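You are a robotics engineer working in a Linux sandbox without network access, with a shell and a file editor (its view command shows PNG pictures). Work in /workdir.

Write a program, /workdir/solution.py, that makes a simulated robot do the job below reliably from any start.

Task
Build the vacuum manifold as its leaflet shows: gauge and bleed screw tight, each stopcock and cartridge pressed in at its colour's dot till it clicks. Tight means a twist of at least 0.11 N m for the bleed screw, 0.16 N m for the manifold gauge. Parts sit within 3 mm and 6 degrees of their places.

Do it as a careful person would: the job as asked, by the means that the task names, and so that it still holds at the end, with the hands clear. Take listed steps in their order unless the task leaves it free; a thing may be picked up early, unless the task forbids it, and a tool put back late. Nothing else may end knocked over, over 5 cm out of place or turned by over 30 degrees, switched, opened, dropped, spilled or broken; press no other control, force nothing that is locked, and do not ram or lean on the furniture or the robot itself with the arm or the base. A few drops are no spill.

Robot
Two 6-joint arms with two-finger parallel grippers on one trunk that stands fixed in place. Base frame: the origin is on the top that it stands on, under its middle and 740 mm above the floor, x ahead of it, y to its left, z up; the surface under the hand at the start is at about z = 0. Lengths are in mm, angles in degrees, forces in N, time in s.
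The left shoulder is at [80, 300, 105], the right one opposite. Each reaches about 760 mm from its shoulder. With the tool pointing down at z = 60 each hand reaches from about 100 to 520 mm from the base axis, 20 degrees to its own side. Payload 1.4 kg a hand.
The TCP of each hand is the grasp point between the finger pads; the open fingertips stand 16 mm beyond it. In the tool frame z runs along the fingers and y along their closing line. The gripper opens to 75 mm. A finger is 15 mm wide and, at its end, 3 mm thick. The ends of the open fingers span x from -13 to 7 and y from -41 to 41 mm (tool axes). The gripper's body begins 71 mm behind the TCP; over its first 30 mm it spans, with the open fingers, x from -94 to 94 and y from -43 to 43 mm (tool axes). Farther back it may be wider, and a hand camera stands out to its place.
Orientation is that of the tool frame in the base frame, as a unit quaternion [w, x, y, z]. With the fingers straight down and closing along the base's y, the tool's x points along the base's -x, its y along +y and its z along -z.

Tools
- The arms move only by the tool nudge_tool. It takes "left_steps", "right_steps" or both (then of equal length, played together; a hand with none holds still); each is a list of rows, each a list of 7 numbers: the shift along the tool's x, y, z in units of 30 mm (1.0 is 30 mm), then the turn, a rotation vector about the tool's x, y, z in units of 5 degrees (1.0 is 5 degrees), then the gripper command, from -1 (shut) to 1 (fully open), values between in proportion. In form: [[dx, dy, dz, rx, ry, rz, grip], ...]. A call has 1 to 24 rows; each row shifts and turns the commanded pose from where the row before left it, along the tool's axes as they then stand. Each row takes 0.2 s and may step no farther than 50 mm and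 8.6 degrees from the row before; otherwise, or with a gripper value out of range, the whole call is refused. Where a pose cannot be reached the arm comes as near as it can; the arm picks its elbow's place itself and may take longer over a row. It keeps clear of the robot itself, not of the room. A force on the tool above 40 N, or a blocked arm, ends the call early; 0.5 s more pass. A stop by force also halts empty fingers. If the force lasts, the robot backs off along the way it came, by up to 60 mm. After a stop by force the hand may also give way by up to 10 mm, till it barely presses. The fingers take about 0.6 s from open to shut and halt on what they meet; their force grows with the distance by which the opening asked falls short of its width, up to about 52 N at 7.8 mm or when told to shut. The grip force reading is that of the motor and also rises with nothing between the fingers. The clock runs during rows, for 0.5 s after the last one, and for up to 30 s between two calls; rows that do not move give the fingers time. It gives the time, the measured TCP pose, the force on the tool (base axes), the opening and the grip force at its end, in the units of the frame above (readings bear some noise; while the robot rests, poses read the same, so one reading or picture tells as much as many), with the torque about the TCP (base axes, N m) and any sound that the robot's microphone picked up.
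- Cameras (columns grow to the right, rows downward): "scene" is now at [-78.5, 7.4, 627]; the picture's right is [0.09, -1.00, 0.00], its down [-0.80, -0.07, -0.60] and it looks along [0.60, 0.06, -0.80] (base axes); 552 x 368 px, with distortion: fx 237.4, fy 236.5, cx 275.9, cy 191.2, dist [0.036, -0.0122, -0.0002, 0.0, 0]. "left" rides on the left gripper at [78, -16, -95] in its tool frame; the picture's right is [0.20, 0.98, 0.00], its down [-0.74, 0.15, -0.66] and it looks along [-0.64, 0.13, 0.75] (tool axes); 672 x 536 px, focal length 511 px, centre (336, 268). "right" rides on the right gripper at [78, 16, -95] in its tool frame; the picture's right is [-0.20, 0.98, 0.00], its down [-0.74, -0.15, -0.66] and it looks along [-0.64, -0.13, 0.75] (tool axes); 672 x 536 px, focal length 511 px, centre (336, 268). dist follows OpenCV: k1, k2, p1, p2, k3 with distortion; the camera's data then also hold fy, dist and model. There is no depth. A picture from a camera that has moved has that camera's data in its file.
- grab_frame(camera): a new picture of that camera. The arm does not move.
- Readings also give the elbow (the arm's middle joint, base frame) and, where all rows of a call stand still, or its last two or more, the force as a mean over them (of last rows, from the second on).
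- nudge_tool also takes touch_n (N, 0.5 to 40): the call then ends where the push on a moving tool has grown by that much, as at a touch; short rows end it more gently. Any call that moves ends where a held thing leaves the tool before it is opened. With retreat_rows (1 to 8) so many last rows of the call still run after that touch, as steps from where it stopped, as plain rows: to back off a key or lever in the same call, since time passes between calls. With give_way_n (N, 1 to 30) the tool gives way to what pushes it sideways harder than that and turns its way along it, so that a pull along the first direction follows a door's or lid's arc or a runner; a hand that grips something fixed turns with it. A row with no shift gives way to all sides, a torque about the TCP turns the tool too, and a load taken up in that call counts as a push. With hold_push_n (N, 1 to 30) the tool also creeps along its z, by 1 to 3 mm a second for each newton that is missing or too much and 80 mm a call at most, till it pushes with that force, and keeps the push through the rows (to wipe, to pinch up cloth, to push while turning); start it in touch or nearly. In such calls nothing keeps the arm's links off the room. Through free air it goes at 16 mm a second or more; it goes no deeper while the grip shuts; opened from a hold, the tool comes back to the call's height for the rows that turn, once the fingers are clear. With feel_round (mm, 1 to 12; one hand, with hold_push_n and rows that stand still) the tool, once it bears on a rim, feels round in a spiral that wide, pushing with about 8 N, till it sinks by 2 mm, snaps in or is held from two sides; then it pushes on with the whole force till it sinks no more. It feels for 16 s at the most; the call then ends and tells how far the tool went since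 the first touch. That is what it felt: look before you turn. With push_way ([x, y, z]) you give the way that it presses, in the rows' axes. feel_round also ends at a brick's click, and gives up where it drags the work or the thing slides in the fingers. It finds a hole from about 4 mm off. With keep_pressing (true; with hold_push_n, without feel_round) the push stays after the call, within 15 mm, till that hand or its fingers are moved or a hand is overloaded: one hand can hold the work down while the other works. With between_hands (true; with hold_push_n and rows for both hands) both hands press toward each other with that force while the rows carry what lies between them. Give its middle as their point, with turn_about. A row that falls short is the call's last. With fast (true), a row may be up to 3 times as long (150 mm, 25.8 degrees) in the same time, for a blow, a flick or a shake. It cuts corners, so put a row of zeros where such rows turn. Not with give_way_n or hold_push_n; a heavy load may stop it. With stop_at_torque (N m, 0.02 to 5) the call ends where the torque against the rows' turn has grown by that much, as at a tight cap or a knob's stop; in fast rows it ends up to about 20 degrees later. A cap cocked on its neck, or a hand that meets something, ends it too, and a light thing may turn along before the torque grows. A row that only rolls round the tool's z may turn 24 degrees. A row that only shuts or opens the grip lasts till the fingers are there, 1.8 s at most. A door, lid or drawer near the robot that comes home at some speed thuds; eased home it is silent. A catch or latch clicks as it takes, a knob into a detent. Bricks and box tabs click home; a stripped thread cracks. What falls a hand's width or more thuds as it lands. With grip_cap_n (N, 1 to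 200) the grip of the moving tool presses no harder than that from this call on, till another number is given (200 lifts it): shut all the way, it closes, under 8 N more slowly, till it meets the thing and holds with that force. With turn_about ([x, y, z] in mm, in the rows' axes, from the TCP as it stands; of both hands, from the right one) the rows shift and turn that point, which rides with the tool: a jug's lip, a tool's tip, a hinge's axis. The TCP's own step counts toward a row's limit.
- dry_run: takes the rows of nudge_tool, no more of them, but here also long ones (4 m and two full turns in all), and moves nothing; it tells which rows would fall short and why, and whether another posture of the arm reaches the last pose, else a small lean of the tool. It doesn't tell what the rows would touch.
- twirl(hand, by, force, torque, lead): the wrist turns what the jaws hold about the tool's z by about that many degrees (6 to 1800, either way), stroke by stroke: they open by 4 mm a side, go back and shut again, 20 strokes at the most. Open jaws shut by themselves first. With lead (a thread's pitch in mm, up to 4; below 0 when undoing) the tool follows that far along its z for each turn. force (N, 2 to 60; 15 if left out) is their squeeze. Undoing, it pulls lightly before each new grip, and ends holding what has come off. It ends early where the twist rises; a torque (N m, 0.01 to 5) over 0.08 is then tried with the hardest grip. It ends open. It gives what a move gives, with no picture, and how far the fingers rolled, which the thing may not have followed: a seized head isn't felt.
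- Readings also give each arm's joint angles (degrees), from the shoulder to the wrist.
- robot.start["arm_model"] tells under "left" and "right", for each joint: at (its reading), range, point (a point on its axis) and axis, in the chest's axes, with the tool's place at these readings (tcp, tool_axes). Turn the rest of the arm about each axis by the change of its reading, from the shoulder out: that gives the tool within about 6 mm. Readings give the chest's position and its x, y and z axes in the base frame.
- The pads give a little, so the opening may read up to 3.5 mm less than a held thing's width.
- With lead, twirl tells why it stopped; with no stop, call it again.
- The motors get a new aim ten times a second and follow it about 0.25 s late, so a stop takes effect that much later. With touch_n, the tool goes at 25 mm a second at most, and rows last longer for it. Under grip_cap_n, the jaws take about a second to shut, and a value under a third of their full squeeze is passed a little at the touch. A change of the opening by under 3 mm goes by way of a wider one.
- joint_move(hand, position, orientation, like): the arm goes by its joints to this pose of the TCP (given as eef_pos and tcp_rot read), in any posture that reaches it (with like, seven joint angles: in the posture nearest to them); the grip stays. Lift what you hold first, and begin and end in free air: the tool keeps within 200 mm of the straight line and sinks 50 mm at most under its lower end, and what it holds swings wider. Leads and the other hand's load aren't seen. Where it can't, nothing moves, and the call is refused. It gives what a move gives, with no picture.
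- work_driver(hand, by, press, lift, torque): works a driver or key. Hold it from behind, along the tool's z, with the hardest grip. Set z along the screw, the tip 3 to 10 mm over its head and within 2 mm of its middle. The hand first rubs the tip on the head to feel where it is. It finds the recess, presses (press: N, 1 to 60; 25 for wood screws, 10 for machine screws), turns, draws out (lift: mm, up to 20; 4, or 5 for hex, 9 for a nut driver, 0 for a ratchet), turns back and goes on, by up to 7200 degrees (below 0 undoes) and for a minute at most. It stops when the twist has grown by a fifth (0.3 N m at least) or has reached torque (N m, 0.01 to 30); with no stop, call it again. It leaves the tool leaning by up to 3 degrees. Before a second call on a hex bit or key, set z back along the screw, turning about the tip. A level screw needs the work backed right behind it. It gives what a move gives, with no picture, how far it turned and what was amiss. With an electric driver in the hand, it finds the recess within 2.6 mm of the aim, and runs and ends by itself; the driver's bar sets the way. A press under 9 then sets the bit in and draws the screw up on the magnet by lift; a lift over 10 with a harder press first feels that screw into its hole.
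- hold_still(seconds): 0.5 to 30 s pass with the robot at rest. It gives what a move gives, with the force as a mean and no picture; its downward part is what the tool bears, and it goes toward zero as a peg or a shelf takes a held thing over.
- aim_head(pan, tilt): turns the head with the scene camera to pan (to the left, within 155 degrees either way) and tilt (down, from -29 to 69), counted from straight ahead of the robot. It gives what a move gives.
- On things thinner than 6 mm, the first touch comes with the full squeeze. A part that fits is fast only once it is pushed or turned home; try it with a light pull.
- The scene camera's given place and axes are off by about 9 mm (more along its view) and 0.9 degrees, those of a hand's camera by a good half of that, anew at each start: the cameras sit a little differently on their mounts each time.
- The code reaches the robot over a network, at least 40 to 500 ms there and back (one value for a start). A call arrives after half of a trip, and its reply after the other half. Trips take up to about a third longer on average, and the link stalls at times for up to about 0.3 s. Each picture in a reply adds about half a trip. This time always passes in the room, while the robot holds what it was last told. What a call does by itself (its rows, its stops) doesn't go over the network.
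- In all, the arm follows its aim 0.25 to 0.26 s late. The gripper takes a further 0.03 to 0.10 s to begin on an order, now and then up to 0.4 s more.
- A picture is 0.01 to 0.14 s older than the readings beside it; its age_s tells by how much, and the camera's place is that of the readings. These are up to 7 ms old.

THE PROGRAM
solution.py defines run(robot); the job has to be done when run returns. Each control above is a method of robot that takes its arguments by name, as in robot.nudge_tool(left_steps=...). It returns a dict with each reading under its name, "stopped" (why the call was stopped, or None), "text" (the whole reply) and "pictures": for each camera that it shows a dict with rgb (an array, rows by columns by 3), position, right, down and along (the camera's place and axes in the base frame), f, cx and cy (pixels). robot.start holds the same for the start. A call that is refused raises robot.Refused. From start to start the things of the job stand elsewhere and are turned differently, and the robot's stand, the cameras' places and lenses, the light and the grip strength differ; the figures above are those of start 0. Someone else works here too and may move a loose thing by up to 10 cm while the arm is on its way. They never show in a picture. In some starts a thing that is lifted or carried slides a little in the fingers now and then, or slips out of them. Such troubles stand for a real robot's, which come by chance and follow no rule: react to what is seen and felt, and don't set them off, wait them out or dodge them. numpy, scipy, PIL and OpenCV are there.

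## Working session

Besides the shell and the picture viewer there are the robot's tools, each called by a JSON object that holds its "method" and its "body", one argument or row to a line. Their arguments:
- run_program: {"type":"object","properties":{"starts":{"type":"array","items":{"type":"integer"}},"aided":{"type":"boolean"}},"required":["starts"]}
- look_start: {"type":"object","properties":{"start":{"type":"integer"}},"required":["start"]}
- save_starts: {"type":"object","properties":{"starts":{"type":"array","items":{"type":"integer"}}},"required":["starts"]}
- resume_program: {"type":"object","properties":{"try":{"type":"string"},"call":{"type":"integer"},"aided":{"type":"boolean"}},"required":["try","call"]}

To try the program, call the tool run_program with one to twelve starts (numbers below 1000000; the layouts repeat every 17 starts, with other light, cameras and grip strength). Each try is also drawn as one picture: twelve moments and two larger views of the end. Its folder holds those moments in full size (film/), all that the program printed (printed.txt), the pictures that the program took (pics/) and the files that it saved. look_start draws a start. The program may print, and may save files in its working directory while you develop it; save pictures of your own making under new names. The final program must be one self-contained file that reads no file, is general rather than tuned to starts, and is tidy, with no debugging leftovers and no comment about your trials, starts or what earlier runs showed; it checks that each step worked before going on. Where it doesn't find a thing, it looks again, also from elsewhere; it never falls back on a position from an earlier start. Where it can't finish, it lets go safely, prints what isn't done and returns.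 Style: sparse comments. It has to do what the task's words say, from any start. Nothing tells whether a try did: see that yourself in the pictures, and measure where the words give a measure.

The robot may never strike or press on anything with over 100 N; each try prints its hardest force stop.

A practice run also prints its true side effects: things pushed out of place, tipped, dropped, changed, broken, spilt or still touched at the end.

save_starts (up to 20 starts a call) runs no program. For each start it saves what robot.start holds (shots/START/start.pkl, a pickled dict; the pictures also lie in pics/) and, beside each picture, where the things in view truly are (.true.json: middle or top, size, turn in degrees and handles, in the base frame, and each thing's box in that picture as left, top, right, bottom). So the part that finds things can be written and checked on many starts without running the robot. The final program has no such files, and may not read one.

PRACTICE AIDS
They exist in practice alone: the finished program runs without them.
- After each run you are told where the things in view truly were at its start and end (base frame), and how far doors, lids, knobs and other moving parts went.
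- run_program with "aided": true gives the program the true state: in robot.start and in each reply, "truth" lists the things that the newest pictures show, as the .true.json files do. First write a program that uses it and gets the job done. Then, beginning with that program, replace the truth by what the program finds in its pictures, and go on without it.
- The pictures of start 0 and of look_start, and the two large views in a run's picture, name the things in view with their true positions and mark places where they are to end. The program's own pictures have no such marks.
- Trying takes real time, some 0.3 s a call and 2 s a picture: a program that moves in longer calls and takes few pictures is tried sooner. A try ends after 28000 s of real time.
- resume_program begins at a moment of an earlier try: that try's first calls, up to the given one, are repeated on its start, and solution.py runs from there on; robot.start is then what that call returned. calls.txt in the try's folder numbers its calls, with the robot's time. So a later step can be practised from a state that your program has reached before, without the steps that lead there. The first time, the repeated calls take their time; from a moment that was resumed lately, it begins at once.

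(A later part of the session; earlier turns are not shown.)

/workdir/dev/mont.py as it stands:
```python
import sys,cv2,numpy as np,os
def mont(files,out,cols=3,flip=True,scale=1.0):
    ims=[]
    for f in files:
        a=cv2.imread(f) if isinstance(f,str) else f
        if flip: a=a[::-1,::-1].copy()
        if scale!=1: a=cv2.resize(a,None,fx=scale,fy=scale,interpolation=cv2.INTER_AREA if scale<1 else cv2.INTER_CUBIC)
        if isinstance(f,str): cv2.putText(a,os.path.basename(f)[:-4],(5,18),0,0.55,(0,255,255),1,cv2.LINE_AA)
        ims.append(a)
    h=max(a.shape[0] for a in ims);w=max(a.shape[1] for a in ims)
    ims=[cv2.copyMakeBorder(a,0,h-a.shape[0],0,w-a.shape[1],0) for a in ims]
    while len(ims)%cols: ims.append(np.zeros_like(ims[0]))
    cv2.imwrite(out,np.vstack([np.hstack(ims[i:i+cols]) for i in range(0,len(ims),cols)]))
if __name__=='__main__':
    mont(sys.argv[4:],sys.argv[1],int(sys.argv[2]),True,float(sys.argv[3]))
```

```bash
cd /workdir && cat src/h_find.py && cat src/d_parts.py && cat dev/xf.py 2>/dev/null || cat xf.py; cat dev/v2.py; cat dev/d.py
```

```text
# ---------------------------------------------------------------- a part that has got away

class Finder:
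    """Makes out a part, lying in any way, in pictures whose other things are known."""

    def __init__(self, world, part):
        self.world, self.shape, self.sort = world, part.shape, sort_of(part)
        self.middle = Z * self.shape.skin[:, 2].max() * .62
        self.tones = TONES.get(self.sort) or [np.multiply(COLOURS.get(part.kind.split()[0], WHITE), .8)]

    def strays(self, pic):
        """What lies behind the patches of the part's colours that no known thing accounts for, largest first."""
        uv = np.stack(np.meshgrid(*(np.arange(2., n, 4) for n in pic.size)), -1)
        rays = pic.rays(uv.reshape(-1, 2))
        reach, due = render(pic.others, pic.pose.p, rays)
        due, seen = due.reshape(*uv.shape[:2], 3), lookup(pic.blurred(1.2), uv)
        seen = seen - np.median(seen[(due == TABLE).all(2)].mean(1) - contrast(shade(TABLE)).mean())

        def unlike(colour):
            d = seen - contrast(shade(colour))
            return np.linalg.norm(d - .4 * d.mean(2, keepdims=True), axis=2)
        known = np.min([np.where(cv2.dilate((due == c).all(2).astype(np.uint8), np.ones((5, 5))), unlike(c), 9)
                        for c in np.unique(due.reshape(-1, 3), axis=0)], axis=0)
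        own = np.min([unlike(c) for c in self.tones], axis=0)
        x, y, z = (pic.pose.p + rays * reach[:, None]).T.reshape(3, *own.shape)
        odd = (own < known - .08) & (own < .55) & (reach.reshape(own.shape) > 150) & (x < 620) & (y < self.world.wall + 845)
        _, labels = cv2.connectedComponents(cv2.morphologyEx(odd.astype(np.uint8), cv2.MORPH_OPEN, np.ones((2, 2))))
        sizes = np.bincount(labels.ravel(), (known - own).ravel() * (reach / 250) ** 2)[1:]
        for label in 1 + np.argsort(-sizes)[:min((sizes > 4).sum(), 5)]:
            ray = unit(rays[labels.ravel() == label].mean(0))
            yield pic.pose.p + ray * (np.median(z[labels == label]) - pic.pose.p[2]) / ray[2]

    def tumbled(self, pic, spot):
        """Fits of a small part that lies in front of the spot."""
        ray, poses = unit(spot - pic.pose.p), []
        for tilt in (0, 14, 28, 42, 54, 66, 78, 90, 104, 120, 140, 160, 180):
            count = max(1, round(26 * np.sin(tilt * DEG)))
            for i, spin in itertools.product(range(count), range(0, 360, 72 if self.sort == 'stopcock' else 360)):
                R = rot([0, 0, 360 * i / count]) @ rot([0, tilt, 0]) @ rot([0, 0, spin])
                poses.append(Pose(spot - ray * ((self.shape.skin - self.middle) @ R[2]).min() / ray[2] - R @ self.middle, R))
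        steps = np.arange(-18, 19, 2.4)
        return self.recognise(pic, poses, [[*pic.pose.R @ [u, v, 0], 0, 0, 0] for u in steps for v in steps])

    def fallen(self, pic, near):
        yield self.resting(pic, near)
        if self.sort == 'lid':
            yield self.on_edge(pic, near, 100)

    def resting(self, pic, near):
        """Fits of a long part that rests, on whatever is there, about below a pose."""
        heights = relief(self.world.scene(self.world.arms))
        foot, poses = outline(0, 0, *FITS[self.sort][:2], 0, 3)[0], []
        tilts = np.array([rot([roll, pitch, 0]) for roll in range(-24, 25, 4) for pitch in range(-24, 25)])
        for dx, dy, turn in itertools.product(range(-100, 101, 20), range(-100, 101, 20), range(-50, 51, 10)):
            at = flat(near.p[0] + dx, near.p[1] + dy, 0, near.yaw + turn)
            lifts = (heights(at @ foot) - tilts[:, 2] @ foot.T).max(1)
            poses.append(at @ Pose(Z * lifts.min(), tilts[lifts.argmin()]))
        steps = np.arange(-8, 9, 4)
        motions = [[dx, dy, 0, 0, 0, turn] for dx in steps for dy in steps for turn in (-4, -2, 0, 2, 4)]
        return self.recognise(pic.thin_lines() if self.sort == 'chamber' else pic, poses, motions)

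    def on_edge(self, pic, near, reach):
        """Fits of a long part that stands on its long edge or leans, this far to either side of a pose."""
        under = flat(*(near @ self.middle)[:2], 0, near.yaw)
        poses = [under @ flat(dx, dy, 0, turn) @ Pose(R=rot(X * side * roll)) @ Pose(-self.middle)
                 for side, roll, dx, dy, turn in itertools.product(
                     (1, -1), range(45, 136, 15), (-30, 0, 30), range(-reach, reach + 1, 20), (-12, 0, 12))]
        motions = [[*under.R @ [dx, dy, 0], 0, 0, turn] for dx, dy, turn
                   in itertools.product(range(-12, 13, 6), np.linspace(-9, 9, 9), np.linspace(-5.3, 5.3, 9))]
        return self.recognise(pic, [raised(pose, 5 - (pose @ self.shape.skin)[:, 2].min()) for pose in poses], motions)

    def any_side(self, pics, near):
        """The best fit of a lid that may also lie on its back or stand on its edge, about where the poses have it."""
        poses = near + [pose for pic in pics for _, pose in self.on_edge(pic, near[0], 40)[:6]]
        for _ in range(2):
            fits = self.ranked(pics, poses + [pose @ ON_BACK for pose in poses])
            fits.sort(key=lambda fit: -fit[0] - .15 * (fit[1].tilt < 35))  # upright, it has to show its dots as well
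            poses = [self.grounded(pics[0], pose) for _, pose in fits[:6]]
        return fits[0][0], poses[0]

    def grounded(self, pic, pose):
        """The pose moved along the line of sight till the part is on the table, unless it is well above it."""
        low, ray = (pose @ self.shape.skin)[:, 2].min(), unit(pose.p - pic.pose.p)
        return pose.moved(-ray * low / ray[2]) if low < 6 else pose

    def spread(self, pic, pose):
        ray, A = unit(pose.p - pic.pose.p), shift_twist(-pose.R @ self.middle)
        turns = (6, 3, 3) if self.sort in FITS else (7, 7, 20 if self.sort == 'stopcock' else .1)
        return A @ block_diag(9 * np.eye(3) + 120 * np.outer(ray, ray), pose.R @ np.diag(turns) ** 2 @ pose.R.T) @ A.T

    def recognise(self, pic, poses, motions):
        """The best of many poses, each tried with some small motions, as (share, pose) pairs."""
        found, motions = [], np.array(motions, float)
        for pose in poses:
            edges = Edges(pic, [(self.shape, pose)], [], 56)
            if edges.n >= 20:
                shifts = (pic.flow(edges.pts, pose.p) @ motions.T).transpose(0, 2, 1)
                scores = edges.score(pic, shifts, 4.5 if pic.grain == 1 else 1.5)
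                found.append((scores.max(), pose.moved(motions[scores.argmax()])))
        found.sort(key=lambda pair: -pair[0])
        return self.ranked([pic], [pose for _, pose in found[:14]])

    def ranked(self, pics, poses):
        return sorted((self.fit(pics, pose) for pose in poses), key=lambda pair: pair[1].tilt / 5000 - pair[0])

    def fit(self, pics, pose):
        """Fits one pose to all the pictures; gives the share of the edges that they show, and the pose."""
        cov, shares = self.spread(pics[0], pose), []
        for pic in pics * min(len(pics), 2):
            fit = best_fit(pic, [(self.shape, pose)], pic.others, cov, self.world.rng)
            if fit.count:
                pose, cov = fit.pose, np.linalg.inv(np.linalg.inv(cov) + fit.info) + np.diag([.4, .4, .4, .2, .2, .2]) ** 2
            shares.append(fit.share * min(fit.count / 36, 1))
        return np.mean(shares[-len(pics):]), pose

    def is_mouth(self, pic, pose):
        """Whether the top of a vial is its open end: the bottom is of one even shade."""
        disc = pose @ np.vstack([outline(0, 0, 2 * r, 2 * r, r, 1)[0] + Z * 55 for r in (2, 3.5, 5, 6)])
        low, high = np.percentile(lookup(pic.blurred(.6), pic.project(disc)[None])[0], (10, 90), axis=0)
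        note('mouth', unit(pic.pose.p - pose @ (Z * 55)) @ pose.R[:, 2] * 100, '%.3f' % norm(high - low))
        return norm(high - low) > .17


# ---------------------------------------------------------------- the parts (origins at the middle of the underside)

TABLE, WALL, WHITE, GREY, BLACK = (95, 120, 150), (195, 188, 176), (232, 230, 224), (75, 76, 78), (38, 38, 40)
ORANGE, BEIGE, AMBER, BRASS, STEEL = (240, 115, 30), (205, 188, 150), (135, 55, 30), (140, 95, 25), (125, 132, 142)
IVORY, DIAL, CORD, PANE = (215, 208, 200), (200, 195, 190), (72, 76, 78), (115, 135, 148)
SHINY = (AMBER, STEEL, IVORY, DIAL)
COLOURS = {'red': (200, 35, 30), 'yellow': (235, 180, 30), 'green': (35, 130, 50), 'blue': (30, 55, 175)}
TONES = {'vial': [AMBER], 'screw': [BLACK, BRASS], 'gauge': [DIAL, STEEL, BRASS]}
PORTS = {colour: 36. * i - 99 for i, colour in enumerate(COLOURS)}
SCREW_PORT, GAUGE_PORT, POCKET = 49., 98., -45.
WELLS = (-54., -18., 18., 54.)


def base_shape():
    s = Shape()
    s.slab(268, 88, 8, 0, 11, GREY, foot=.3, crease=.3)
    for colour, x in PORTS.items():
        s.disc(x, -36.5, 5.2, 11, COLOURS[colour], GREY)
    s.mark(78.1, -36.5, 80.4, 10, 0, 11, WHITE, GREY, step=4)
    s.box(0, 0, 241, 49, 11, 17, GREY)
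    s.mark(POCKET, 0, 137.7, 33.6, 0, 18, BLACK, GREY, .3, 6)
    return s


def insert_shape():
    s = Shape()
    s.slab(136, 32, 4, 0, 18, ORANGE, step=3)
    for x in WELLS:
        s.disc(x, 0, 9.45, 16.6, (120, 40, 15), ORANGE, .5, owner=0)
    return s


def chamber_shape():
    s = Shape(.52)
    for side in (1, -1):
        s.box(0, 27 * side, 250, 4, 0, 74, (120, 120, 120), pane=Y)
        s.box(123 * side, 0, 4, 58, 0, 74, (120, 120, 120), pane=X)
        pts, out = outline(0, 0, 244.8, 52.8, 0, 5)
        for z in (1.85, 71.8):
            s.add(s.LIMB, pts + Z * z, side * np.cross(Z, out), Z, CORD, PANE, radius=1.7, thick=3.4)
    return s


def lid_shape():
    s = Shape()
    s.slab(250, 58, 4, 7, 17, WHITE, foot=.3)
    s.box(0, 0, 241, 49, 0, 7, WHITE)
    for colour, x in PORTS.items():
        s.disc(x, -20.8, 5, 17, COLOURS[colour], WHITE)
    return s


def tray_shape(lx, ly, height):
    s = Shape()
    s.slab(lx, ly, 5, 0, height, BEIGE, foot=0)
    return s


def vial_shape():
    s = Shape(.72)
    s.drum(8.35, 0, 55, AMBER)
    return s


def screw_shape():
    s = Shape()
    s.drum(2.75, 1.2, 9, BRASS, top=0, foot=0, step=1)
    s.drum(11, 13.7, 23.7, BLACK)
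    return s


def gauge_shape():
    s = Shape()
    s.drum(4.75, 1.5, 9, BRASS, top=0, foot=0, step=1)
    s.drum(7.5, 9, 18, BRASS, top=0, foot=0, limb=0)
    s.drum(20.9, 19.5, 40.2, STEEL, top=0, foot=.4, limb=1)
    s.disc(0, 0, 19, 41.3, DIAL, STEEL, .6)
    return s


def stopcock_shape(colour):
    s = Shape(.58)
    s.drum(2.7, 1.5, 21, IVORY, top=0, foot=0, limb=.4)
    s.drum(6.5, 21, 46.6, np.multiply(colour, .8), step=1.5)
    s.disc(0, 0, 3.45, 45.6, np.multiply(colour, .3), colour, .3, owner=1)
    s.boss(3.95, -10.8, 29.6, 6.5, WHITE, np.multiply(colour, .8))
    s.boss(3.6, 7.8, 29.6, 6.5, WHITE, np.multiply(colour, .8))
    s.block(np.array([0, -13.5, 29.6]), (2.8, 5.6, 14), IVORY)
    return s


def cartridge_shape(colour):
    s = Shape(.5)
    s.drum(2.8, .5, 9, IVORY, top=0, foot=0, limb=.5, step=1.5)
    s.drum(7.6, 10.5, 31, IVORY, top=0, foot=.5, limb=.7)
    s.drum(7.6, 31, 68.9, colour, top=0, foot=0, step=3)
    s.band(7.6, 31, WHITE, colour)
    s.drum(10.35, 68.9, 71, colour, foot=0, limb=0)
    s.disc(0, 0, 6.6, 71, np.multiply(colour, .3), colour, .5)
    return s


def room_shapes(wall):
    """Where the hands have no business: the leaflet, the next workplace, the wall and the head's pole."""
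    shapes = [Shape() for _ in range(4)]
    shapes[0].box(790, 0, 400, 2000, 0, 400, None, 200)
    shapes[1].box(400, wall + 1035, 800, 400, 0, 70, None, 200)
    shapes[2].box(0, wall - 200, 2000, 400, 0, 900, None, 200)
    shapes[3].drum(45, 0, 600, BLACK)
    return shapes


SHAPES = {'base': base_shape(), 'insert': insert_shape(), 'chamber': chamber_shape(), 'lid': lid_shape(),
          'left tray': tray_shape(92, 152, 22), 'right tray': tray_shape(88, 172, 28),
          'vial': vial_shape(), 'screw': screw_shape(), 'gauge': gauge_shape()}
SHAPES.update({f'{name} stopcock': stopcock_shape(colour) for name, colour in COLOURS.items()})
SHAPES.update({f'{name} cartridge': cartridge_shape(colour) for name, colour in COLOURS.items()})

STOCK = {
    'left tray': [('vial', (x, y, 4)) for y in (8, 56) for x in (26, -26)]
    + [('screw', (-26, -56, 13)), ('gauge', (26, -56, 13))],
    'right tray': [(f'{c} stopcock', (-24, 44 * i - 66, 7)) for i, c in enumerate(('yellow', 'blue', 'red', 'green'))]
    + [(f'{c} cartridge', (24, 44 * i - 66, 4)) for i, c in enumerate(('green', 'red', 'blue', 'yellow'))]}

PAD = np.array([-3., 0, 8])
MOUNTS = {side: Pose([77.8, -15.9 * s, -95], Rotation.from_matrix(
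    np.array([[.2028 * s, .9792, 0], [-.7381, .1528 * s, -.6572], [-.6435, .1333 * s, .7537]]).T).as_matrix())
    for side, s in (('left', 1), ('right', -1))}


@lru_cache(None)
def gripper_shape(side, width):
    s = Shape()
    root, far, tip = (-61.9, 3.2, -45), (-9.35, -.07, 14.5), (2.97, .68, 17.63)
    back, kink, shoulder = (4.17, 3.18, 16.88), (4.48, 7.95, -10.95), (4.87, 20.63, -42)
    waist = [(4.5, 8, -11), (-31, 6, -11), (-31, 1, -11), (4.5, 0, -11)]
    for f in (1, -1):
        def at(p):
            return (np.array(p, float) + Y * width / 2) * [1, f, 1]
        for a, b, count, outward in ((far, root, 25, (-1, -f, 0)), (far, tip, 8, (0, -f, .3)), (tip, back, 3, Z),
                                     (back, kink, 14, f * Y), (kink, shoulder, 18, f * Y)):
            s.wire(at(a), at(b), np.array(outward, float), (45, 45, 47), (130, 140, 155), count)
        s.hull(at(waist + [(4, 0, 17), (-9.5, 0, 15), (4, 3, 17), (-9.5, 3, 15)]), BLACK)
        s.hull(at(waist + [(x, y, z) for x in (5, -64) for y in (3, 23) for z in (-47, -70)]), BLACK)
    s.box(-44, 0, 100, 130, -150, -66, BLACK, 25)
    s.box(78, MOUNTS[side].p[1], 30, 30, -112, -80, None, 25)
    s.box(45, 0, 70, 40, -135, -105, None, 25)
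    return s


@lru_cache(None)
def limb_shape(length):
    s = Shape()
    s.drum(34, -25, length + 25, (150, 150, 150))
    return s
def truth(s,name='manifold lid'):
    ts=[t for t in s.robot.grab_frame(camera='scene').get('truth') or [] if t['name']==name]
    t=ts[0] if ts else s.robot.truth.get(name); B=s.named['base'].pose
    return (B.inv()@np.array(t['centre'])).round(),'tilt',t['tilt'],'yaw',t['yaw']
_find=Job.find; _peek=Job.peek; LIM=[0]
class Enough(Exception): pass
def peek_(s,*a):
    if s.robot.n>LIM[0]: raise Enough()
    return _peek(s,*a)
Job.peek=peek_
def find_(s,step):
    LIM[0]=s.robot.n+55; print('TRUE',*truth(s)); r=_find(s,step); p=s.named[step.part]; c=p.pose@(Z*p.shape.skin[:,2].max()/2)
    print('FOUND' if r else 'NOTFOUND',step.part,(s.named['base'].pose.inv()@c).round(),'%.0f'%p.pose.tilt); return r
Job.find=find_
def run(robot):
    rob=DBG['rob']=Rob(robot)
    rng=np.random.default_rng(int(abs(robot.start['left_eef_pos'][0])*1000+abs(robot.start['right_eef_pos'][2])*10))
    job=Job(rob); job.survey(); step=LEAFLET[6]; lid,ch=job.named['lid'],job.named['chamber']
    try:
        checkpoint(job,'chamber'); job.do(LEAFLET[5])
        for trial in range(3):
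            if rob.n>260: break
            checkpoint(job,'lid%d'%trial)
            if lid.parent: lid.pass_to(None)
            try:
                job.check_table(); job.fetch(lid,ch.pose@step.seat,7,0); arm=lid.parent
                off=flat(rng.uniform(-25,25),rng.uniform(24,68),rng.uniform(27,40),rng.uniform(-4,4))
                goal=job.above(arm,ch,step.seat@off,0)
                if arm.solve(goal) is None: goal=raised(goal,27-off.p[2])
                arm.travel(goal)
                arm.take_in(rob.nudge_tool(**{arm.side+'_steps':[[0,0,0,0,0,0,1]]*3})); print('INDUCED',off.p.round())
                arm.command([arm.aim]*4)
            except Trouble as e: note(e); job.recover()
            job.do(step); print('SEATED',*truth(job))
    except Exception as e:
        note(traceback.format_exc()[-900:]); print('FAILED',repr(e),*truth(job)); checkpoint(job,'end')
    flush(); pickle.dump((rob.log,AIMS,FITLOG),open('log.pkl','wb'))
from lib import *
def P(n):
    w,p=loadw('024_start106',n); p.pose=p.camera.pose; p.others=w.scene(); return w,p
w,h=P(225); lid=[m for m in w.members if getattr(m,'name','')=='lid'][0]
f=Finder(w,lid); B=named(w,'base').pose
def show(t,s,p):
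    l=B.inv()@p; print(t,'  %.2f'%s,l@(Z*12),'yaw %.0f roll %.0f pitch %.0f'%(l.yaw,np.arctan2(l.R[2,1],l.R[2,2])/DEG,l.R[2,0]/DEG),flush=True)
g=f.resting(h,lid.pose)[0][1]
for pair,at in(((231,234),None),((425,428),None),((237,242),None),((250,254),(314,-263,90)),((282,285),(396,294,10)),((338,341),(370,-287,65)),((362,365),(327,63,76)),((374,377),(587,243,0)),((438,441),(335,102,50)),((471,474),(351,130,57)),((328,331),(290,-54,0))):
    pics=[P(n)[1] for n in pair]; t=time.time(); gg=g if at is None else flat(*at,-90)
    s,p=f.fit(pics,gg); show('%s'%(pair,),*f.any_side(pics,[gg,p]))
print(time.time()-t)
import sys,glob; sys.path.insert(0,'/workdir/dev')
from mont import *
ims=[]; r=None
for a in sys.argv[1:]:
    if '_' in a: r=glob.glob(f'/workdir/runs/{a}')[0]; continue
    fs=sorted(glob.glob(r+'/d*.jpg')); ims.append(cv2.imread(min(fs,key=lambda f:abs(int(f[-8:-4])-int(a)))))
n=len(ims)
mont(ims,'/workdir/v/a.png',min(n,3) if n!=4 else 2,False,{1:.9,2:.65,4:.6}.get(n,.42))
```

```bash
cd /workdir && cat src/e_vision.py src/f_world.py
```

```text
# ---------------------------------------------------------------- pictures

def shade(rgb):
    return np.log(np.asarray(rgb, np.float32) + 14)


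def contrast(d):
    """Shades with brightness counting less than hue."""
    return d - .55 * d.mean(-1, keepdims=True)


def lookup(image, uv):
    shape = uv.shape[:-1]
    uv = uv.reshape(shape[0], -1, 2).astype(np.float32)
    return cv2.remap(image, uv, None, cv2.INTER_LINEAR, borderMode=cv2.BORDER_REPLICATE).reshape(shape + (-1,))


def stated_pose(data):
    axes = np.array([data['right'], data['down'], data['along']]).T
    return Pose(data['position'], Rotation.from_matrix(axes).as_matrix())


class Picture:
    def __init__(self, data, camera, grain=1.):
        self.grain = grain
        self.rgb = np.ascontiguousarray(data['rgb']).astype(np.float32)
        self.camera, self.pose = camera, camera.pose
        self.f = np.array([data['f'], data.get('fy', data['f'])])
        self.c = np.array([data['cx'], data['cy']]) - .5
        self.dist = np.array(data.get('dist', np.zeros(5)), float)
        self.size = np.array(self.rgb.shape[1::-1])
        self.blurs = {}

    def blurred(self, sigma):
        if sigma not in self.blurs:
            self.blurs[sigma] = contrast(shade(cv2.GaussianBlur(self.rgb, (0, 0), sigma)))
        return self.blurs[sigma]

    def thin_lines(self):
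        """A copy that shows nothing but thin dark lines, painted as cords."""
        level = shade(cv2.GaussianBlur(self.rgb, (0, 0), .5)).mean(2)
        dark = np.tanh(cv2.morphologyEx(level, cv2.MORPH_BLACKHAT, np.ones((5, 5), np.uint8)) / .12)
        pic = copy.copy(self)
        pic.rgb, pic.blurs = (PANE + dark[..., None] * np.subtract(CORD, PANE)).astype(np.float32), {}
        return pic

    def project(self, pts):
        c = (np.asarray(pts, float) - self.pose.p) @ self.pose.R
        xy = c[..., :2] / np.maximum(c[..., 2:], 1.)
        r2 = np.minimum((xy ** 2).sum(-1, keepdims=True), 3.)
        return xy * (1 + self.dist[0] * r2 + self.dist[1] * r2 * r2) * self.f + self.c

    def rays(self, uv):
        xy = seen = (np.asarray(uv, float) - self.c) / self.f
        for _ in range(4):
            r2 = (xy ** 2).sum(-1, keepdims=True)
            xy = seen / (1 + self.dist[0] * r2 + self.dist[1] * r2 * r2)
        return unit(np.concatenate([xy, np.ones_like(xy[..., :1])], -1) @ self.pose.R.T)

    def inside(self, uv, margin=3):
        return ((uv > margin) & (uv < self.size - 1 - margin)).all(-1)

    def flow(self, pts, centre):
        """Pixel motion of the points for a small motion about the centre: n by 2 by 6."""
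        uv = self.project(pts)
        shift = np.stack([self.project(pts + .01 * e) - uv for e in np.eye(3)], -1) / .01
        turn = np.stack([np.cross(e, pts - centre) for e in np.eye(3)], -1) * DEG
        return np.concatenate([shift, shift @ turn], -1)


def wall_in(pic):
    """The y at which the blue of the table ends on the right."""
    xs, ys = np.meshgrid(np.arange(0, 500, 8.), np.arange(-370, -560, -2.))
    level = lookup(pic.blurred(.6), pic.project(np.stack([xs, ys, 0 * xs], -1)))
    blue = level[..., 2] - level[..., 0]
    return ys[3 + np.clip(blue[:-6] - blue[6:], 0, .3).mean(1).argmax(), 0]


def render(scene, eye, rays):
    """The distance and the colour of what each ray should meet."""
    reach = eye[2] / np.maximum(-rays[:, 2], .05)
    colours = np.tile(np.array(TABLE, float), (len(rays), 1))
    for shape, pose in scene:
        for solid in shape.solids:
            if solid.colour is not None:
                t = solid.hit(pose.inv() @ eye, rays @ pose.R)
                colours[t < reach], reach = solid.colour, np.minimum(t, reach)
    return reach, colours


def relief(scene):
    """A function that gives the height of the scene over points of the table."""
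    steps, eye = np.arange(-600, 601, 3.), Z * 1e6
    rays = unit(np.stack(np.meshgrid(steps, steps, -eye[2], indexing='ij'), -1).reshape(-1, 3))
    heights = (eye[2] + rays[:, 2] * render(scene, eye, rays)[0]).reshape(len(steps), -1)
    return lambda pts: heights[tuple(np.clip(np.moveaxis(pts, -1, 0)[:2] / 3 + 200.5, 0, 400).astype(int))]


def facing_edges(shape, pose, eye):
    """The edge points of one shape that show from the eye if nothing hides them, in the outer frame."""
    e = shape.edges
    eye = pose.inv() @ eye
    p, a, b, kind = e['p'].copy(), e['a'], e['b'].copy(), e['kind']
    limb, rim = kind == Shape.LIMB, kind == Shape.RIM
    tangent = unit(np.cross(a, b))
    to_eye = eye - p[limb]
    to_eye -= a[limb] * (to_eye * a[limb]).sum(1, keepdims=True)
    c = np.minimum(e['radius'][limb] / np.linalg.norm(to_eye, axis=1), .99)[:, None]
    b[limb] = unit(to_eye) * c + np.cross(a[limb], unit(to_eye)) * np.sqrt(1 - c * c)
    p[limb] += b[limb] * e['radius'][limb, None]
    tangent[limb] = a[limb]
    view = unit(eye - p)
    front_a, front_b = (a * view).sum(1), (b * view).sum(1)
    crease = rim & (front_a > 0) & (front_b > 0)
    weight = e['weight'] * np.where(crease, e['crease'] * (np.minimum(front_a, front_b) > .15), 1)
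    keep = np.where(rim, np.maximum(front_a, front_b) > 0, (kind != Shape.MARK) | (front_a > .15)) & (weight > 0)
    inner, outer = e['inner'].copy(), e['outer'].copy()
    inner[(rim & (front_a < .05) | limb) & (outer[:, 0] < 0)] *= .8
    outer[crease] = inner[crease] * .7
    outward = np.where((rim & ~crease)[:, None], a + b, b)
    found = dict(pts=pose @ p, tangent=tangent @ pose.R.T, outward=outward @ pose.R.T, inner=inner, outer=outer,
                 weight=weight, owner=e['owner'], thick=e['thick'], shiny=(e['inner'][:, None] == SHINY).all(2).any(1))
    return {k: v[keep] for k, v in found.items()}


class Edges:
    """The edge points that a picture should show of some (shape, pose) pairs among the others."""

    def __init__(self, pic, members, others, limit=None):
        eye = pic.pose.p
        parts = [facing_edges(shape, pose, eye) for shape, pose in members]
        self.member = np.concatenate([np.full(len(part['pts']), i) for i, part in enumerate(parts)])
        for key in parts[0]:
            setattr(self, key, np.concatenate([part[key] for part in parts]))
        self.uv = pic.project(self.pts)
        normal = unit(pic.project(self.pts + .1 * self.tangent) - self.uv)[:, ::-1] * [1, -1]
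        self.normal = normal * np.sign(((pic.project(self.pts + .1 * self.outward) - self.uv) * normal).sum(1))[:, None]
        self.reach = np.linalg.norm(self.pts - eye, axis=1)
        self.keep(pic.inside(self.uv, 5) & ((self.pts - eye) @ pic.pose.R[:, 2] > 30))
        rays = pic.rays(np.vstack([self.uv + s * self.normal for s in (0, 3, -3)]))
        hidden, nearest = np.zeros(self.n, bool), np.full(self.n, np.inf)
        ground = eye - rays[self.n:2 * self.n] * eye[2] / np.minimum(rays[self.n:2 * self.n, 2:], -1e-3)
        behind = np.where((ground[:, :1] < 620) & (ground[:, 1:2] > -500), TABLE, WALL).astype(float)
        for m, (shape, pose) in enumerate(members + others):
            origin, local = pose.inv() @ eye, rays @ pose.R
            own = self.member == m
            for i, solid in enumerate(shape.solids):
                if solid.colour is not None:
                    t = np.where(own & (self.owner == i), np.inf, solid.hit(origin, local).reshape(3, -1))
                    hidden |= np.where(own, t[0] < self.reach - 1.5, (t[0] < self.reach - 2) | (t.min(0) < self.reach - 6))
                    behind[t[1] < nearest] = solid.colour
                    nearest = np.minimum(nearest, t[1])
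        step = contrast(shade(self.inner) - shade(np.where(self.outer[:, :1] < 0, behind, self.outer)))
        self.hue_only = np.clip(2.5 * np.linalg.norm(step - step.mean(1, keepdims=True), axis=1) - 1, 0, .8)
        self.step = step - self.hue_only[:, None] * step.mean(1, keepdims=True)
        self.half = self.thick / 2 * pic.f[0] / self.reach
        shadowed = (behind == BLACK).all(1) & (nearest < self.reach + 20) & (self.outer[:, 0] < 0)
        self.keep(~hidden & ~shadowed & (self.shiny | (np.linalg.norm(step, axis=1) > .13)))
        if limit and self.n > limit:
            self.keep(np.linspace(0, self.n - 1, limit).astype(int))

    def keep(self, which):
        for key, value in list(vars(self).items()):
            if isinstance(value, np.ndarray):
                setattr(self, key, value[which])
        self.n = len(self.pts)

    def match(self, inside, outside):
        """How well the shades across each edge agree with what is expected there, from 0 to 1."""
        size = np.linalg.norm(self.step, axis=1)[:, None].astype(np.float32) + 1e-6
        seen = inside - outside
        square, total = np.einsum('ngk,ngk->ng', seen, seen), seen[..., 0] + seen[..., 1] + seen[..., 2]
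        keep = 1 - self.hue_only[:, None].astype(np.float32)
        step = (self.step - self.hue_only[:, None] * self.step.mean(1, keepdims=True)).astype(np.float32)
        along = np.maximum(np.einsum('ngk,nk->ng', seen, step) / size, 0)
        cos = along / (np.sqrt(np.maximum(square - (1 - keep * keep) * total * total / 3, 0)) + .02)
        quality = cos * cos * cos * np.tanh(along / (.3 * size + .03))
        quality[self.shiny] = .6 * np.tanh(square[self.shiny] / .1 ** 2) + .3 * quality[self.shiny]
        return quality

    def score(self, pic, shifts, scale):
        """Mean agreement for each of many guesses; shifts is points by guesses by 2."""
        image = pic.blurred(scale * .6)
        uv = self.uv[:, None] + shifts
        inward = (self.normal * np.minimum(scale, self.half)[:, None])[:, None]
        score = self.match(lookup(image, uv - inward), lookup(image, uv + self.normal[:, None] * scale))
        return self.weight @ np.where(pic.inside(uv), score, .15) / self.weight.sum()

    def profiles(self, pic, span):
        """Offset along its normal and quality of each candidate edge near each point."""
        s = np.arange(-2 * span - 4, 2 * span + 5) / 2
        uv = self.uv[:, None] + s[None, :, None] * self.normal[:, None]
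        side = self.normal[:, None, ::-1] * [1, -1]
        rgb = sum(lookup(pic.rgb, uv + k * side) for k in (-1, 0, 1)) / 3
        level = contrast(shade(rgb))
        quality = self.match(level[:, 1:-7], level[:, 7:-1])
        strength = np.linalg.norm(rgb[:, 1:-5] - rgb[:, 5:-1], axis=-1)
        left, mid, right = strength[:, :-2], strength[:, 1:-1], strength[:, 2:]
        peak = (mid >= left) & (mid > right)
        offset = s[4:-4] + .25 * (left - right) / np.where(peak, left - 2 * mid + right, -1)
        return np.where(peak, offset, 0), np.where(peak, quality, 0)


def search(pic, edges, centre, cov, rng):
    """The small motion that brings the edges onto the picture, sought over the whole spread cov."""
    root = np.linalg.cholesky(cov)
    basis = pic.flow(edges.pts, centre) @ root
    _, sizes, axes = np.linalg.svd(basis.reshape(-1, 6) / np.sqrt(edges.n), full_matrices=False)
    basis = (basis @ axes.T).astype(np.float32)
    guesses, spread = np.zeros((1, 6)), np.full(6, 1.3)
    for i, scale in enumerate([s for s in (8, 4.5, 2.5) if sizes[0] > .8 * s] + [1.5]):
        for count in (3000, 700) if i == 0 and scale > 4 else (500, 300):
            tries = guesses[rng.integers(len(guesses), size=count)] + rng.normal(size=(count, 6)) * spread
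            tries[:len(guesses)] = guesses
            shifts = (basis @ tries.T.astype(np.float32)).transpose(0, 2, 1)
            guesses = tries[np.argsort(.002 * (tries ** 2).sum(1) - edges.score(pic, shifts, scale))[:12]]
            spread = np.minimum(.6 * scale / np.maximum(sizes, 1e-6), .6)
    return root @ axes.T @ guesses[0]


def hunt(pic, members, others, heights, middle, half, yaws, step):
    """Likely places on the bare table, best first, for (shape, pose) pairs; each yaw stands for 30 degrees."""
    size = max(np.linalg.norm((pose @ shape.skin)[:, :2], axis=1).max() for shape, pose in members)
    cells = np.ceil(np.divide(half, 70)).astype(int)
    spans = [(np.arange(n) - (n - 1) / 2) * 2 * h / n for h, n in zip(half, cells)]
    extent = [*np.divide(half, cells), 15.]
    counts = [int(2 * extent[0] / step) + 1, int(2 * extent[1] / step) + 1, int(30 * DEG * size / step / 1.3) + 1]
    grid = np.array(list(itertools.product(*((np.arange(n) - (n - 1) / 2) * 2 * e / n for e, n in zip(extent, counts)))))
    turn, shift = np.exp(1j * DEG * grid[:, 2]), grid[:, 0] + 1j * grid[:, 1]
    found = []
    for dx, dy, yaw in itertools.product(*spans, yaws):
        x, y = middle[0] + dx, middle[1] + dy
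        edges = Edges(pic, [(shape, flat(x, y, 0, yaw) @ pose) for shape, pose in members], others, 64)
        if edges.n < 20:
            continue
        plan = np.outer(edges.pts[:, 0] - x + 1j * (edges.pts[:, 1] - y), turn) + shift
        pts = np.stack([plan.real + x, plan.imag + y, np.broadcast_to(edges.pts[:, 2:], plan.shape)], -1)
        scale = min((1.5, 2.5, 4.5, 8), key=lambda s: abs(s - .8 * step * pic.f[0] / edges.reach.mean()))
        scores = edges.score(pic, pic.project(pts) - edges.uv[:, None], scale) * ((heights(pts) > 3).mean(0) < .12)
        gx, gy, gyaw = grid[scores.argmax()]
        found.append((scores.max(), flat(x + gx, y + gy, 0, yaw + gyaw)))
    return [pose for _, pose in sorted(found, key=lambda pair: -pair[0])]


def best_fit(pic, members, others, cov, rng):
    """Fits (shape, pose) pairs as one rigid thing to a picture, near where they are expected."""
    cov = cov + 1e-6 * np.eye(6)
    origin, edges = members[0][1], Edges(pic, members, others, 160)
    starts = [np.zeros(6)]
    if edges.n >= 12:
        starts.append(search(pic, edges, origin.p, cov, rng))
        if np.abs(pic.flow(edges.pts, origin.p) @ starts[1]).max() < 1.5:
            del starts[0]
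    return max((Fit(pic, members, others, cov, start) for start in starts), key=lambda fit: fit.share - .004 * fit.surprise)


class Fit:
    """Draws the edges of the members onto those in the picture, beginning with a given motion."""

    def __init__(self, pic, members, others, cov, motion):
        self.origin, self.motion = members[0][1], motion
        self.share, self.count, self.surprise = 0., 0, 0.
        prior = np.linalg.inv(cov)
        for span, sigmas in ((7, (2.5, 2, 1.5, 1.2)), (4, (1.5, 1.1, .8, .7, .7))):
            change = self.pose @ self.origin.inv()
            self.edges = Edges(pic, [(shape, change @ pose) for shape, pose in members], others)
            if self.edges.n < 12:
                self.share = 0.
                return
            self.refine(pic, prior, span, sigmas)
        self.surprise = float(self.motion @ prior @ self.motion)

    @property
    def pose(self):
        return self.origin.moved(self.motion)

    def refine(self, pic, prior, span, sigmas):
        edges = self.edges
        offset, quality = edges.profiles(pic, span)
        J = np.einsum('nk,nkj->nj', edges.normal, pic.flow(edges.pts, self.pose.p))
        step, rows = np.zeros(6), np.arange(edges.n)
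        for sigma in sigmas:
            chance = quality * np.exp(-((offset - (J @ step)[:, None]) / sigma) ** 2 / 3)
            best = chance.argmax(1)
            self.offsets, sure = offset[rows, best], chance[rows, best]
            w = edges.weight * sure / (sure + .08)
            self.weights = w = w / np.sqrt(1 + w.sum() / 40) / .6 ** 2
            self.info, pull = J.T @ (w[:, None] * J), J.T @ (w * self.offsets)
            step = np.linalg.solve(self.info + prior, pull - prior @ self.motion)
        self.pull = pull + self.info @ self.motion
        self.motion = self.pose.moved(step).minus(self.origin)
        self.seen = sure > .2
        self.share, self.count = float(edges.weight @ self.seen / edges.weight.sum()), int(self.seen.sum())
        ways = unit(J[:, :2]) * np.sqrt(edges.weight)[:, None]
        found, due = (v.T @ v + 1.5 * np.eye(2) for v in (ways[self.seen], ways))
        self.share = min(self.share, 1.4 * np.linalg.eigvals(np.linalg.solve(due, found)).real.min())


# ---------------------------------------------------------------- what is known of the room

class Trouble(Exception):
    pass


class Blocked(Trouble):
    pass


class Body:
    """A thing with an uncertain pose in the frame of its parent."""

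    def __init__(self, world, kind, parent=None, local=None, spread=np.zeros(6)):
        self.world, self.kind, self.parent, self.local = world, kind, parent, local or Pose()
        self.name = kind
        world.join(self, np.diag(np.square(spread)))

    @property
    def shape(self):
        return SHAPES[self.kind]

    @property
    def pose(self):
        return self.parent.pose @ self.local if self.parent else self.local

    def sensitivity(self):
        """How the pose in the room depends on the errors of all estimates."""
        if not self.parent:
            return np.eye(len(self.world.cov))[self.slot]
        R = self.parent.pose.R
        H = shift_twist(R @ self.local.p) @ self.parent.sensitivity()
        H[:, self.slot] = turn_twist(R)
        return H

    def correct(self, d):
        self.local = self.local.moved(d)

    def put(self, parent, local, spread):
        """Forgets the old pose; the spread is given in the parent's axes."""
        self.parent, self.local = parent, local
        cov = self.world.cov
        cov[self.slot] = cov[:, self.slot] = 0
        self.loosen(spread)

    def loosen(self, spread, height=0.):
        """Allows for a further motion about the point at this height on the thing's axis."""
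        A = shift_twist(-height * self.local.R[:, 2])
        self.world.cov[self.slot, self.slot] += A @ np.diag(np.square(spread)) @ A.T

    def spin(self, angle):
        """Allows for a turn about the thing's own axis."""
        axis = np.r_[0, 0, 0, self.local.R[:, 2] * angle]
        self.world.cov[self.slot, self.slot] += np.outer(axis, axis)

    def pass_to(self, parent):
        """Stays where it is, but goes with another parent from now on."""
        world, at = self.world, parent.pose if parent else Pose()
        F = np.eye(len(world.cov))
        F[self.slot] = turn_twist(at.R.T) @ world.relative(self, parent)
        world.cov = F @ world.cov @ F.T
        self.parent, self.local = parent, at.inv() @ self.pose

    def lose(self):
        """No longer counts on the thing's being where it was."""
        self.pass_to(None)
        self.world.things.remove(self)

    def pinch(self, height, round_):
        """Takes in that the thing lies square between the pads of its parent, held at this height."""
        axis, across = self.local.R[:, 2], self.local.R[:, 1]
        H, miss = np.zeros((6, 6)), np.zeros(6)
        H[0], miss[0] = shift_twist(height * axis)[1] / .2, -(self.local @ (Z * height))[1] / .2
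        for row, v in enumerate([axis] if round_ else [axis, np.cross(across, axis)], 1):
            H[row, 3:], miss[row] = np.cross(v, Y) / .4, -v[1] / DEG / .4
        self.world.update(np.eye(len(self.world.cov))[self.slot], H.T @ H, H.T @ miss)

    def slide(self, distance):
        """Allows for a slide between the pads or on the table."""
        if self.parent:
            self.loosen(distance * np.array([1, .2, 1, .25, 1, .25]), (self.local.inv() @ PAD)[2])
        else:
            self.loosen([distance, distance, 0, 0, 0, distance / 2])

    @property
    def root(self):
        """The thing that this one moves with: it stands on the table or is held."""
        return self.parent.root if isinstance(self.parent, Body) else self

    def family(self):
        return [self] + [b for child in self.world.things if child.parent is self for b in child.family()]


class World:
    """One Kalman filter over the things, the cameras and the errors of the arms."""

    def __init__(self):
        self.cov = np.zeros((0, 0))
        self.members, self.things, self.arms = [], [], []
        self.rng, self.clicked = np.random.default_rng(0), False
        self.put_wall(-400)

    def put_wall(self, y):
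        self.wall, self.room = y, [(shape, Pose()) for shape in room_shapes(y)]

    def join(self, member, cov):
        member.slot = slice(len(self.cov), len(self.cov) + len(cov))
        self.cov = block_diag(self.cov, cov) if len(self.cov) else cov
        self.members.append(member)

    def add(self, kind, parent, local, spread):
        self.things.append(Body(self, kind, parent, local, spread))
        return self.things[-1]

    def relative(self, body, other):
        H = body.sensitivity()
        return H - shift_twist(body.pose.p - other.pose.p) @ other.sensitivity() if other else H

    def doubt(self, body, other):
        H = self.relative(body, other)
        return H @ self.cov @ H.T

    def update(self, H, info, pull):
        cross = self.cov @ H.T
        gain = cross @ np.linalg.inv(np.eye(6) + info @ H @ cross)
        self.cov = self.cov - gain @ info @ cross.T
        self.cov = (self.cov + self.cov.T) / 2
        change = gain @ pull
        for member in self.members:
            member.correct(change[member.slot])

    def scene(self, without=()):
        pairs = [(b.shape, b.pose) for b in self.things + self.arms if b not in without]
        return pairs + [pair for arm in self.arms if arm not in without for pair in arm.limbs()]

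    def in_sight(self, point, eyes, without):
        """Which of the eyes have a free view of the point."""
        rays, free = unit(eyes - point), np.ones(len(eyes), bool)
        for shape, pose in self.scene(without):
            for solid in shape.solids:
                if solid.colour is not None:
                    free &= solid.hit(pose.inv() @ point, rays @ pose.R) == np.inf
        return free

    def fit(self, pic, group):
        """Fits the things of the group, as one with the first, to the picture."""
        pic.pose = pic.camera.pose
        floor = np.array([.2, .2, .2, .045, .045, .045]) * pic.grain
        cov = self.doubt(group[0], pic.camera) + np.diag(floor ** 2)
        return best_fit(pic, [(b.shape, b.pose) for b in group], self.scene(group), cov, self.rng)

    def accept(self, pic, body, fit):
        floor = np.diag([.15, .15, .15, .05, .05, .05]) ** 2 * pic.grain ** 2
        soften = np.linalg.inv(np.eye(6) + fit.info @ floor)
        self.update(self.relative(body, pic.camera), soften @ fit.info, soften @ fit.pull)

    def see(self, pic, group, slides=(0,)):
        """Corrects the estimates if the picture shows the group where it is expected, or slid a little."""
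        body, cov = group[0], self.cov.copy()
        for slide in slides:
            if slide:
                body.root.slide(slide)
                pic.camera.parent.loosen(slide)
            fit = self.fit(pic, group)
            need = body.shape.need + (.004 * slide if slide else -.12 * (body.parent in self.arms))
            fit.good = fit.share > need and fit.count >= 14 + 2 * slide and fit.surprise < 32
            if fit.good:
                self.accept(pic, body, fit)
                return True
        self.cov = cov
        return False

    def seek(self, pic, body, middle, half, need):
        """Looks for a thing anywhere in a box on the table; true if it was found."""
        group = body.family()
        members, others = [(b.shape, body.pose.inv() @ b.pose) for b in group], self.scene(group)
        pic.pose = pic.camera.pose
        step, yaws = 9., body.pose.yaw + np.arange(-75, 76, 30)
        if body.kind == 'chamber':
            pic, step = pic.thin_lines(), 4.5
        places = hunt(pic, members, others, relief(self.scene(group + self.arms)), middle, half, yaws, step)
        fits = [best_fit(pic, [(shape, at @ pose) for shape, pose in members], others, root @ root.T, self.rng)
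                for at in places[:8] for root in [turn_twist(at.R) * [14, 6, 4, .6, .6, 4]]]
        best = max(fits, key=lambda fit: fit.share * min(fit.count, 60), default=None)
        if best is None or best.share < need or best.count < 40:
            return False
        body.put(None, best.origin, [60, 60, .05, .05, .05, 20])
        self.accept(pic, body, best)
        return True

    def clearance(self, pts, without=(), room=True):
        """Distance of each point from the nearest thing, as far as 50 mm."""
        gap = np.minimum(pts[:, 2], 50)
        low, high = pts.min(0) - 50, pts.max(0) + 50
        for shape, pose in [(b.shape, b.pose) for b in self.things + self.arms if b not in without] + room * self.room:
            skin = pose @ shape.skin
            if (skin.min(0) < high).all() and (skin.max(0) > low).all():
                near = np.flatnonzero(pts[:, 2] < skin[:, 2].max() + 50)
                for k in range(2):
                    near = near[(pts[near, k] > skin[:, k].min() - 50) & (pts[near, k] < skin[:, k].max() + 50)]
                gap[near] = np.minimum(gap[near], shape.gap(pose.inv() @ pts[near]))
        return gap
```

```bash
cd /workdir && grep -v "^  *$" runs/026_start17/printed.txt | cut -c1-170 | sed -n 1,200p | grep -n -i -E "TRUE|FOUND|INDUCED|SEATED|trying|meeting|FAILED|in hand" | head -60; ls runs/026_start17/ | grep -E "^d" | tr '\n' ' '; python dev/d.py 026_start17 180 183 193 240
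```

```text
1:[87] INDUCED [-11.  60.  30.]
2:[92] TRUE [-16.  88.  10.] tilt 5 yaw -75.0
3:[103] FOUND lid [-14.  91.  10.] 5
4:[131] SEATED [-2. -2. 87.] tilt 0 yaw -85.0
5:[147] INDUCED [-5. 26. 36.]
6:[153] TRUE [-18. 156.   9.] tilt 180 yaw -66.0
7:[162] FOUND lid [-16. 158.   9.] 180
8:[183] the right hand cannot make out the lid; trying again
9:[194] the right hand cannot make out the lid; trying again
10:[205] the right hand cannot make out the lid; trying again
11:[218] the right hand cannot make out the lid; trying again
12:[220] no place for the lid; trying again
13:[229] the right hand cannot make out the lid; trying again
14:[231] no place for the lid; trying again
15:[240] the right hand cannot make out the lid; trying again
16:[243] FAILED Trouble('the lid could not be fitted') [-43.  27. 286.] tilt 90 yaw -180.0
d0002.jpg d0003.jpg d0008.jpg d0011.jpg d0014.jpg d0017.jpg d0020.jpg d0025.jpg d0028.jpg d0031.jpg d0034.jpg d0037.jpg d0042.jpg d0043.jpg d0046.jpg d0048.jpg d0055.jpg d0058.jpg d0061.jpg d0063.jpg d0064.jpg d0072.jpg d0073.jpg d0078.jpg d0080.jpg d0084.jpg d0091.jpg d0098.jpg d0103.jpg d0108.jpg d0110.jpg d0114.jpg d0117.jpg d0120.jpg d0122.jpg d0123.jpg d0130.jpg d0132.jpg d0137.jpg d0139.jpg d0144.jpg d0152.jpg d0162.jpg d0167.jpg d0169.jpg d0173.jpg d0178.jpg d0182.jpg d0186.jpg d0189.jpg d0193.jpg d0197.jpg d0200.jpg d0204.jpg d0208.jpg d0211.jpg d0215.jpg d0217.jpg d0221.jpg d0224.jpg d0228.jpg d0232.jpg d0235.jpg d0239.jpg 
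```

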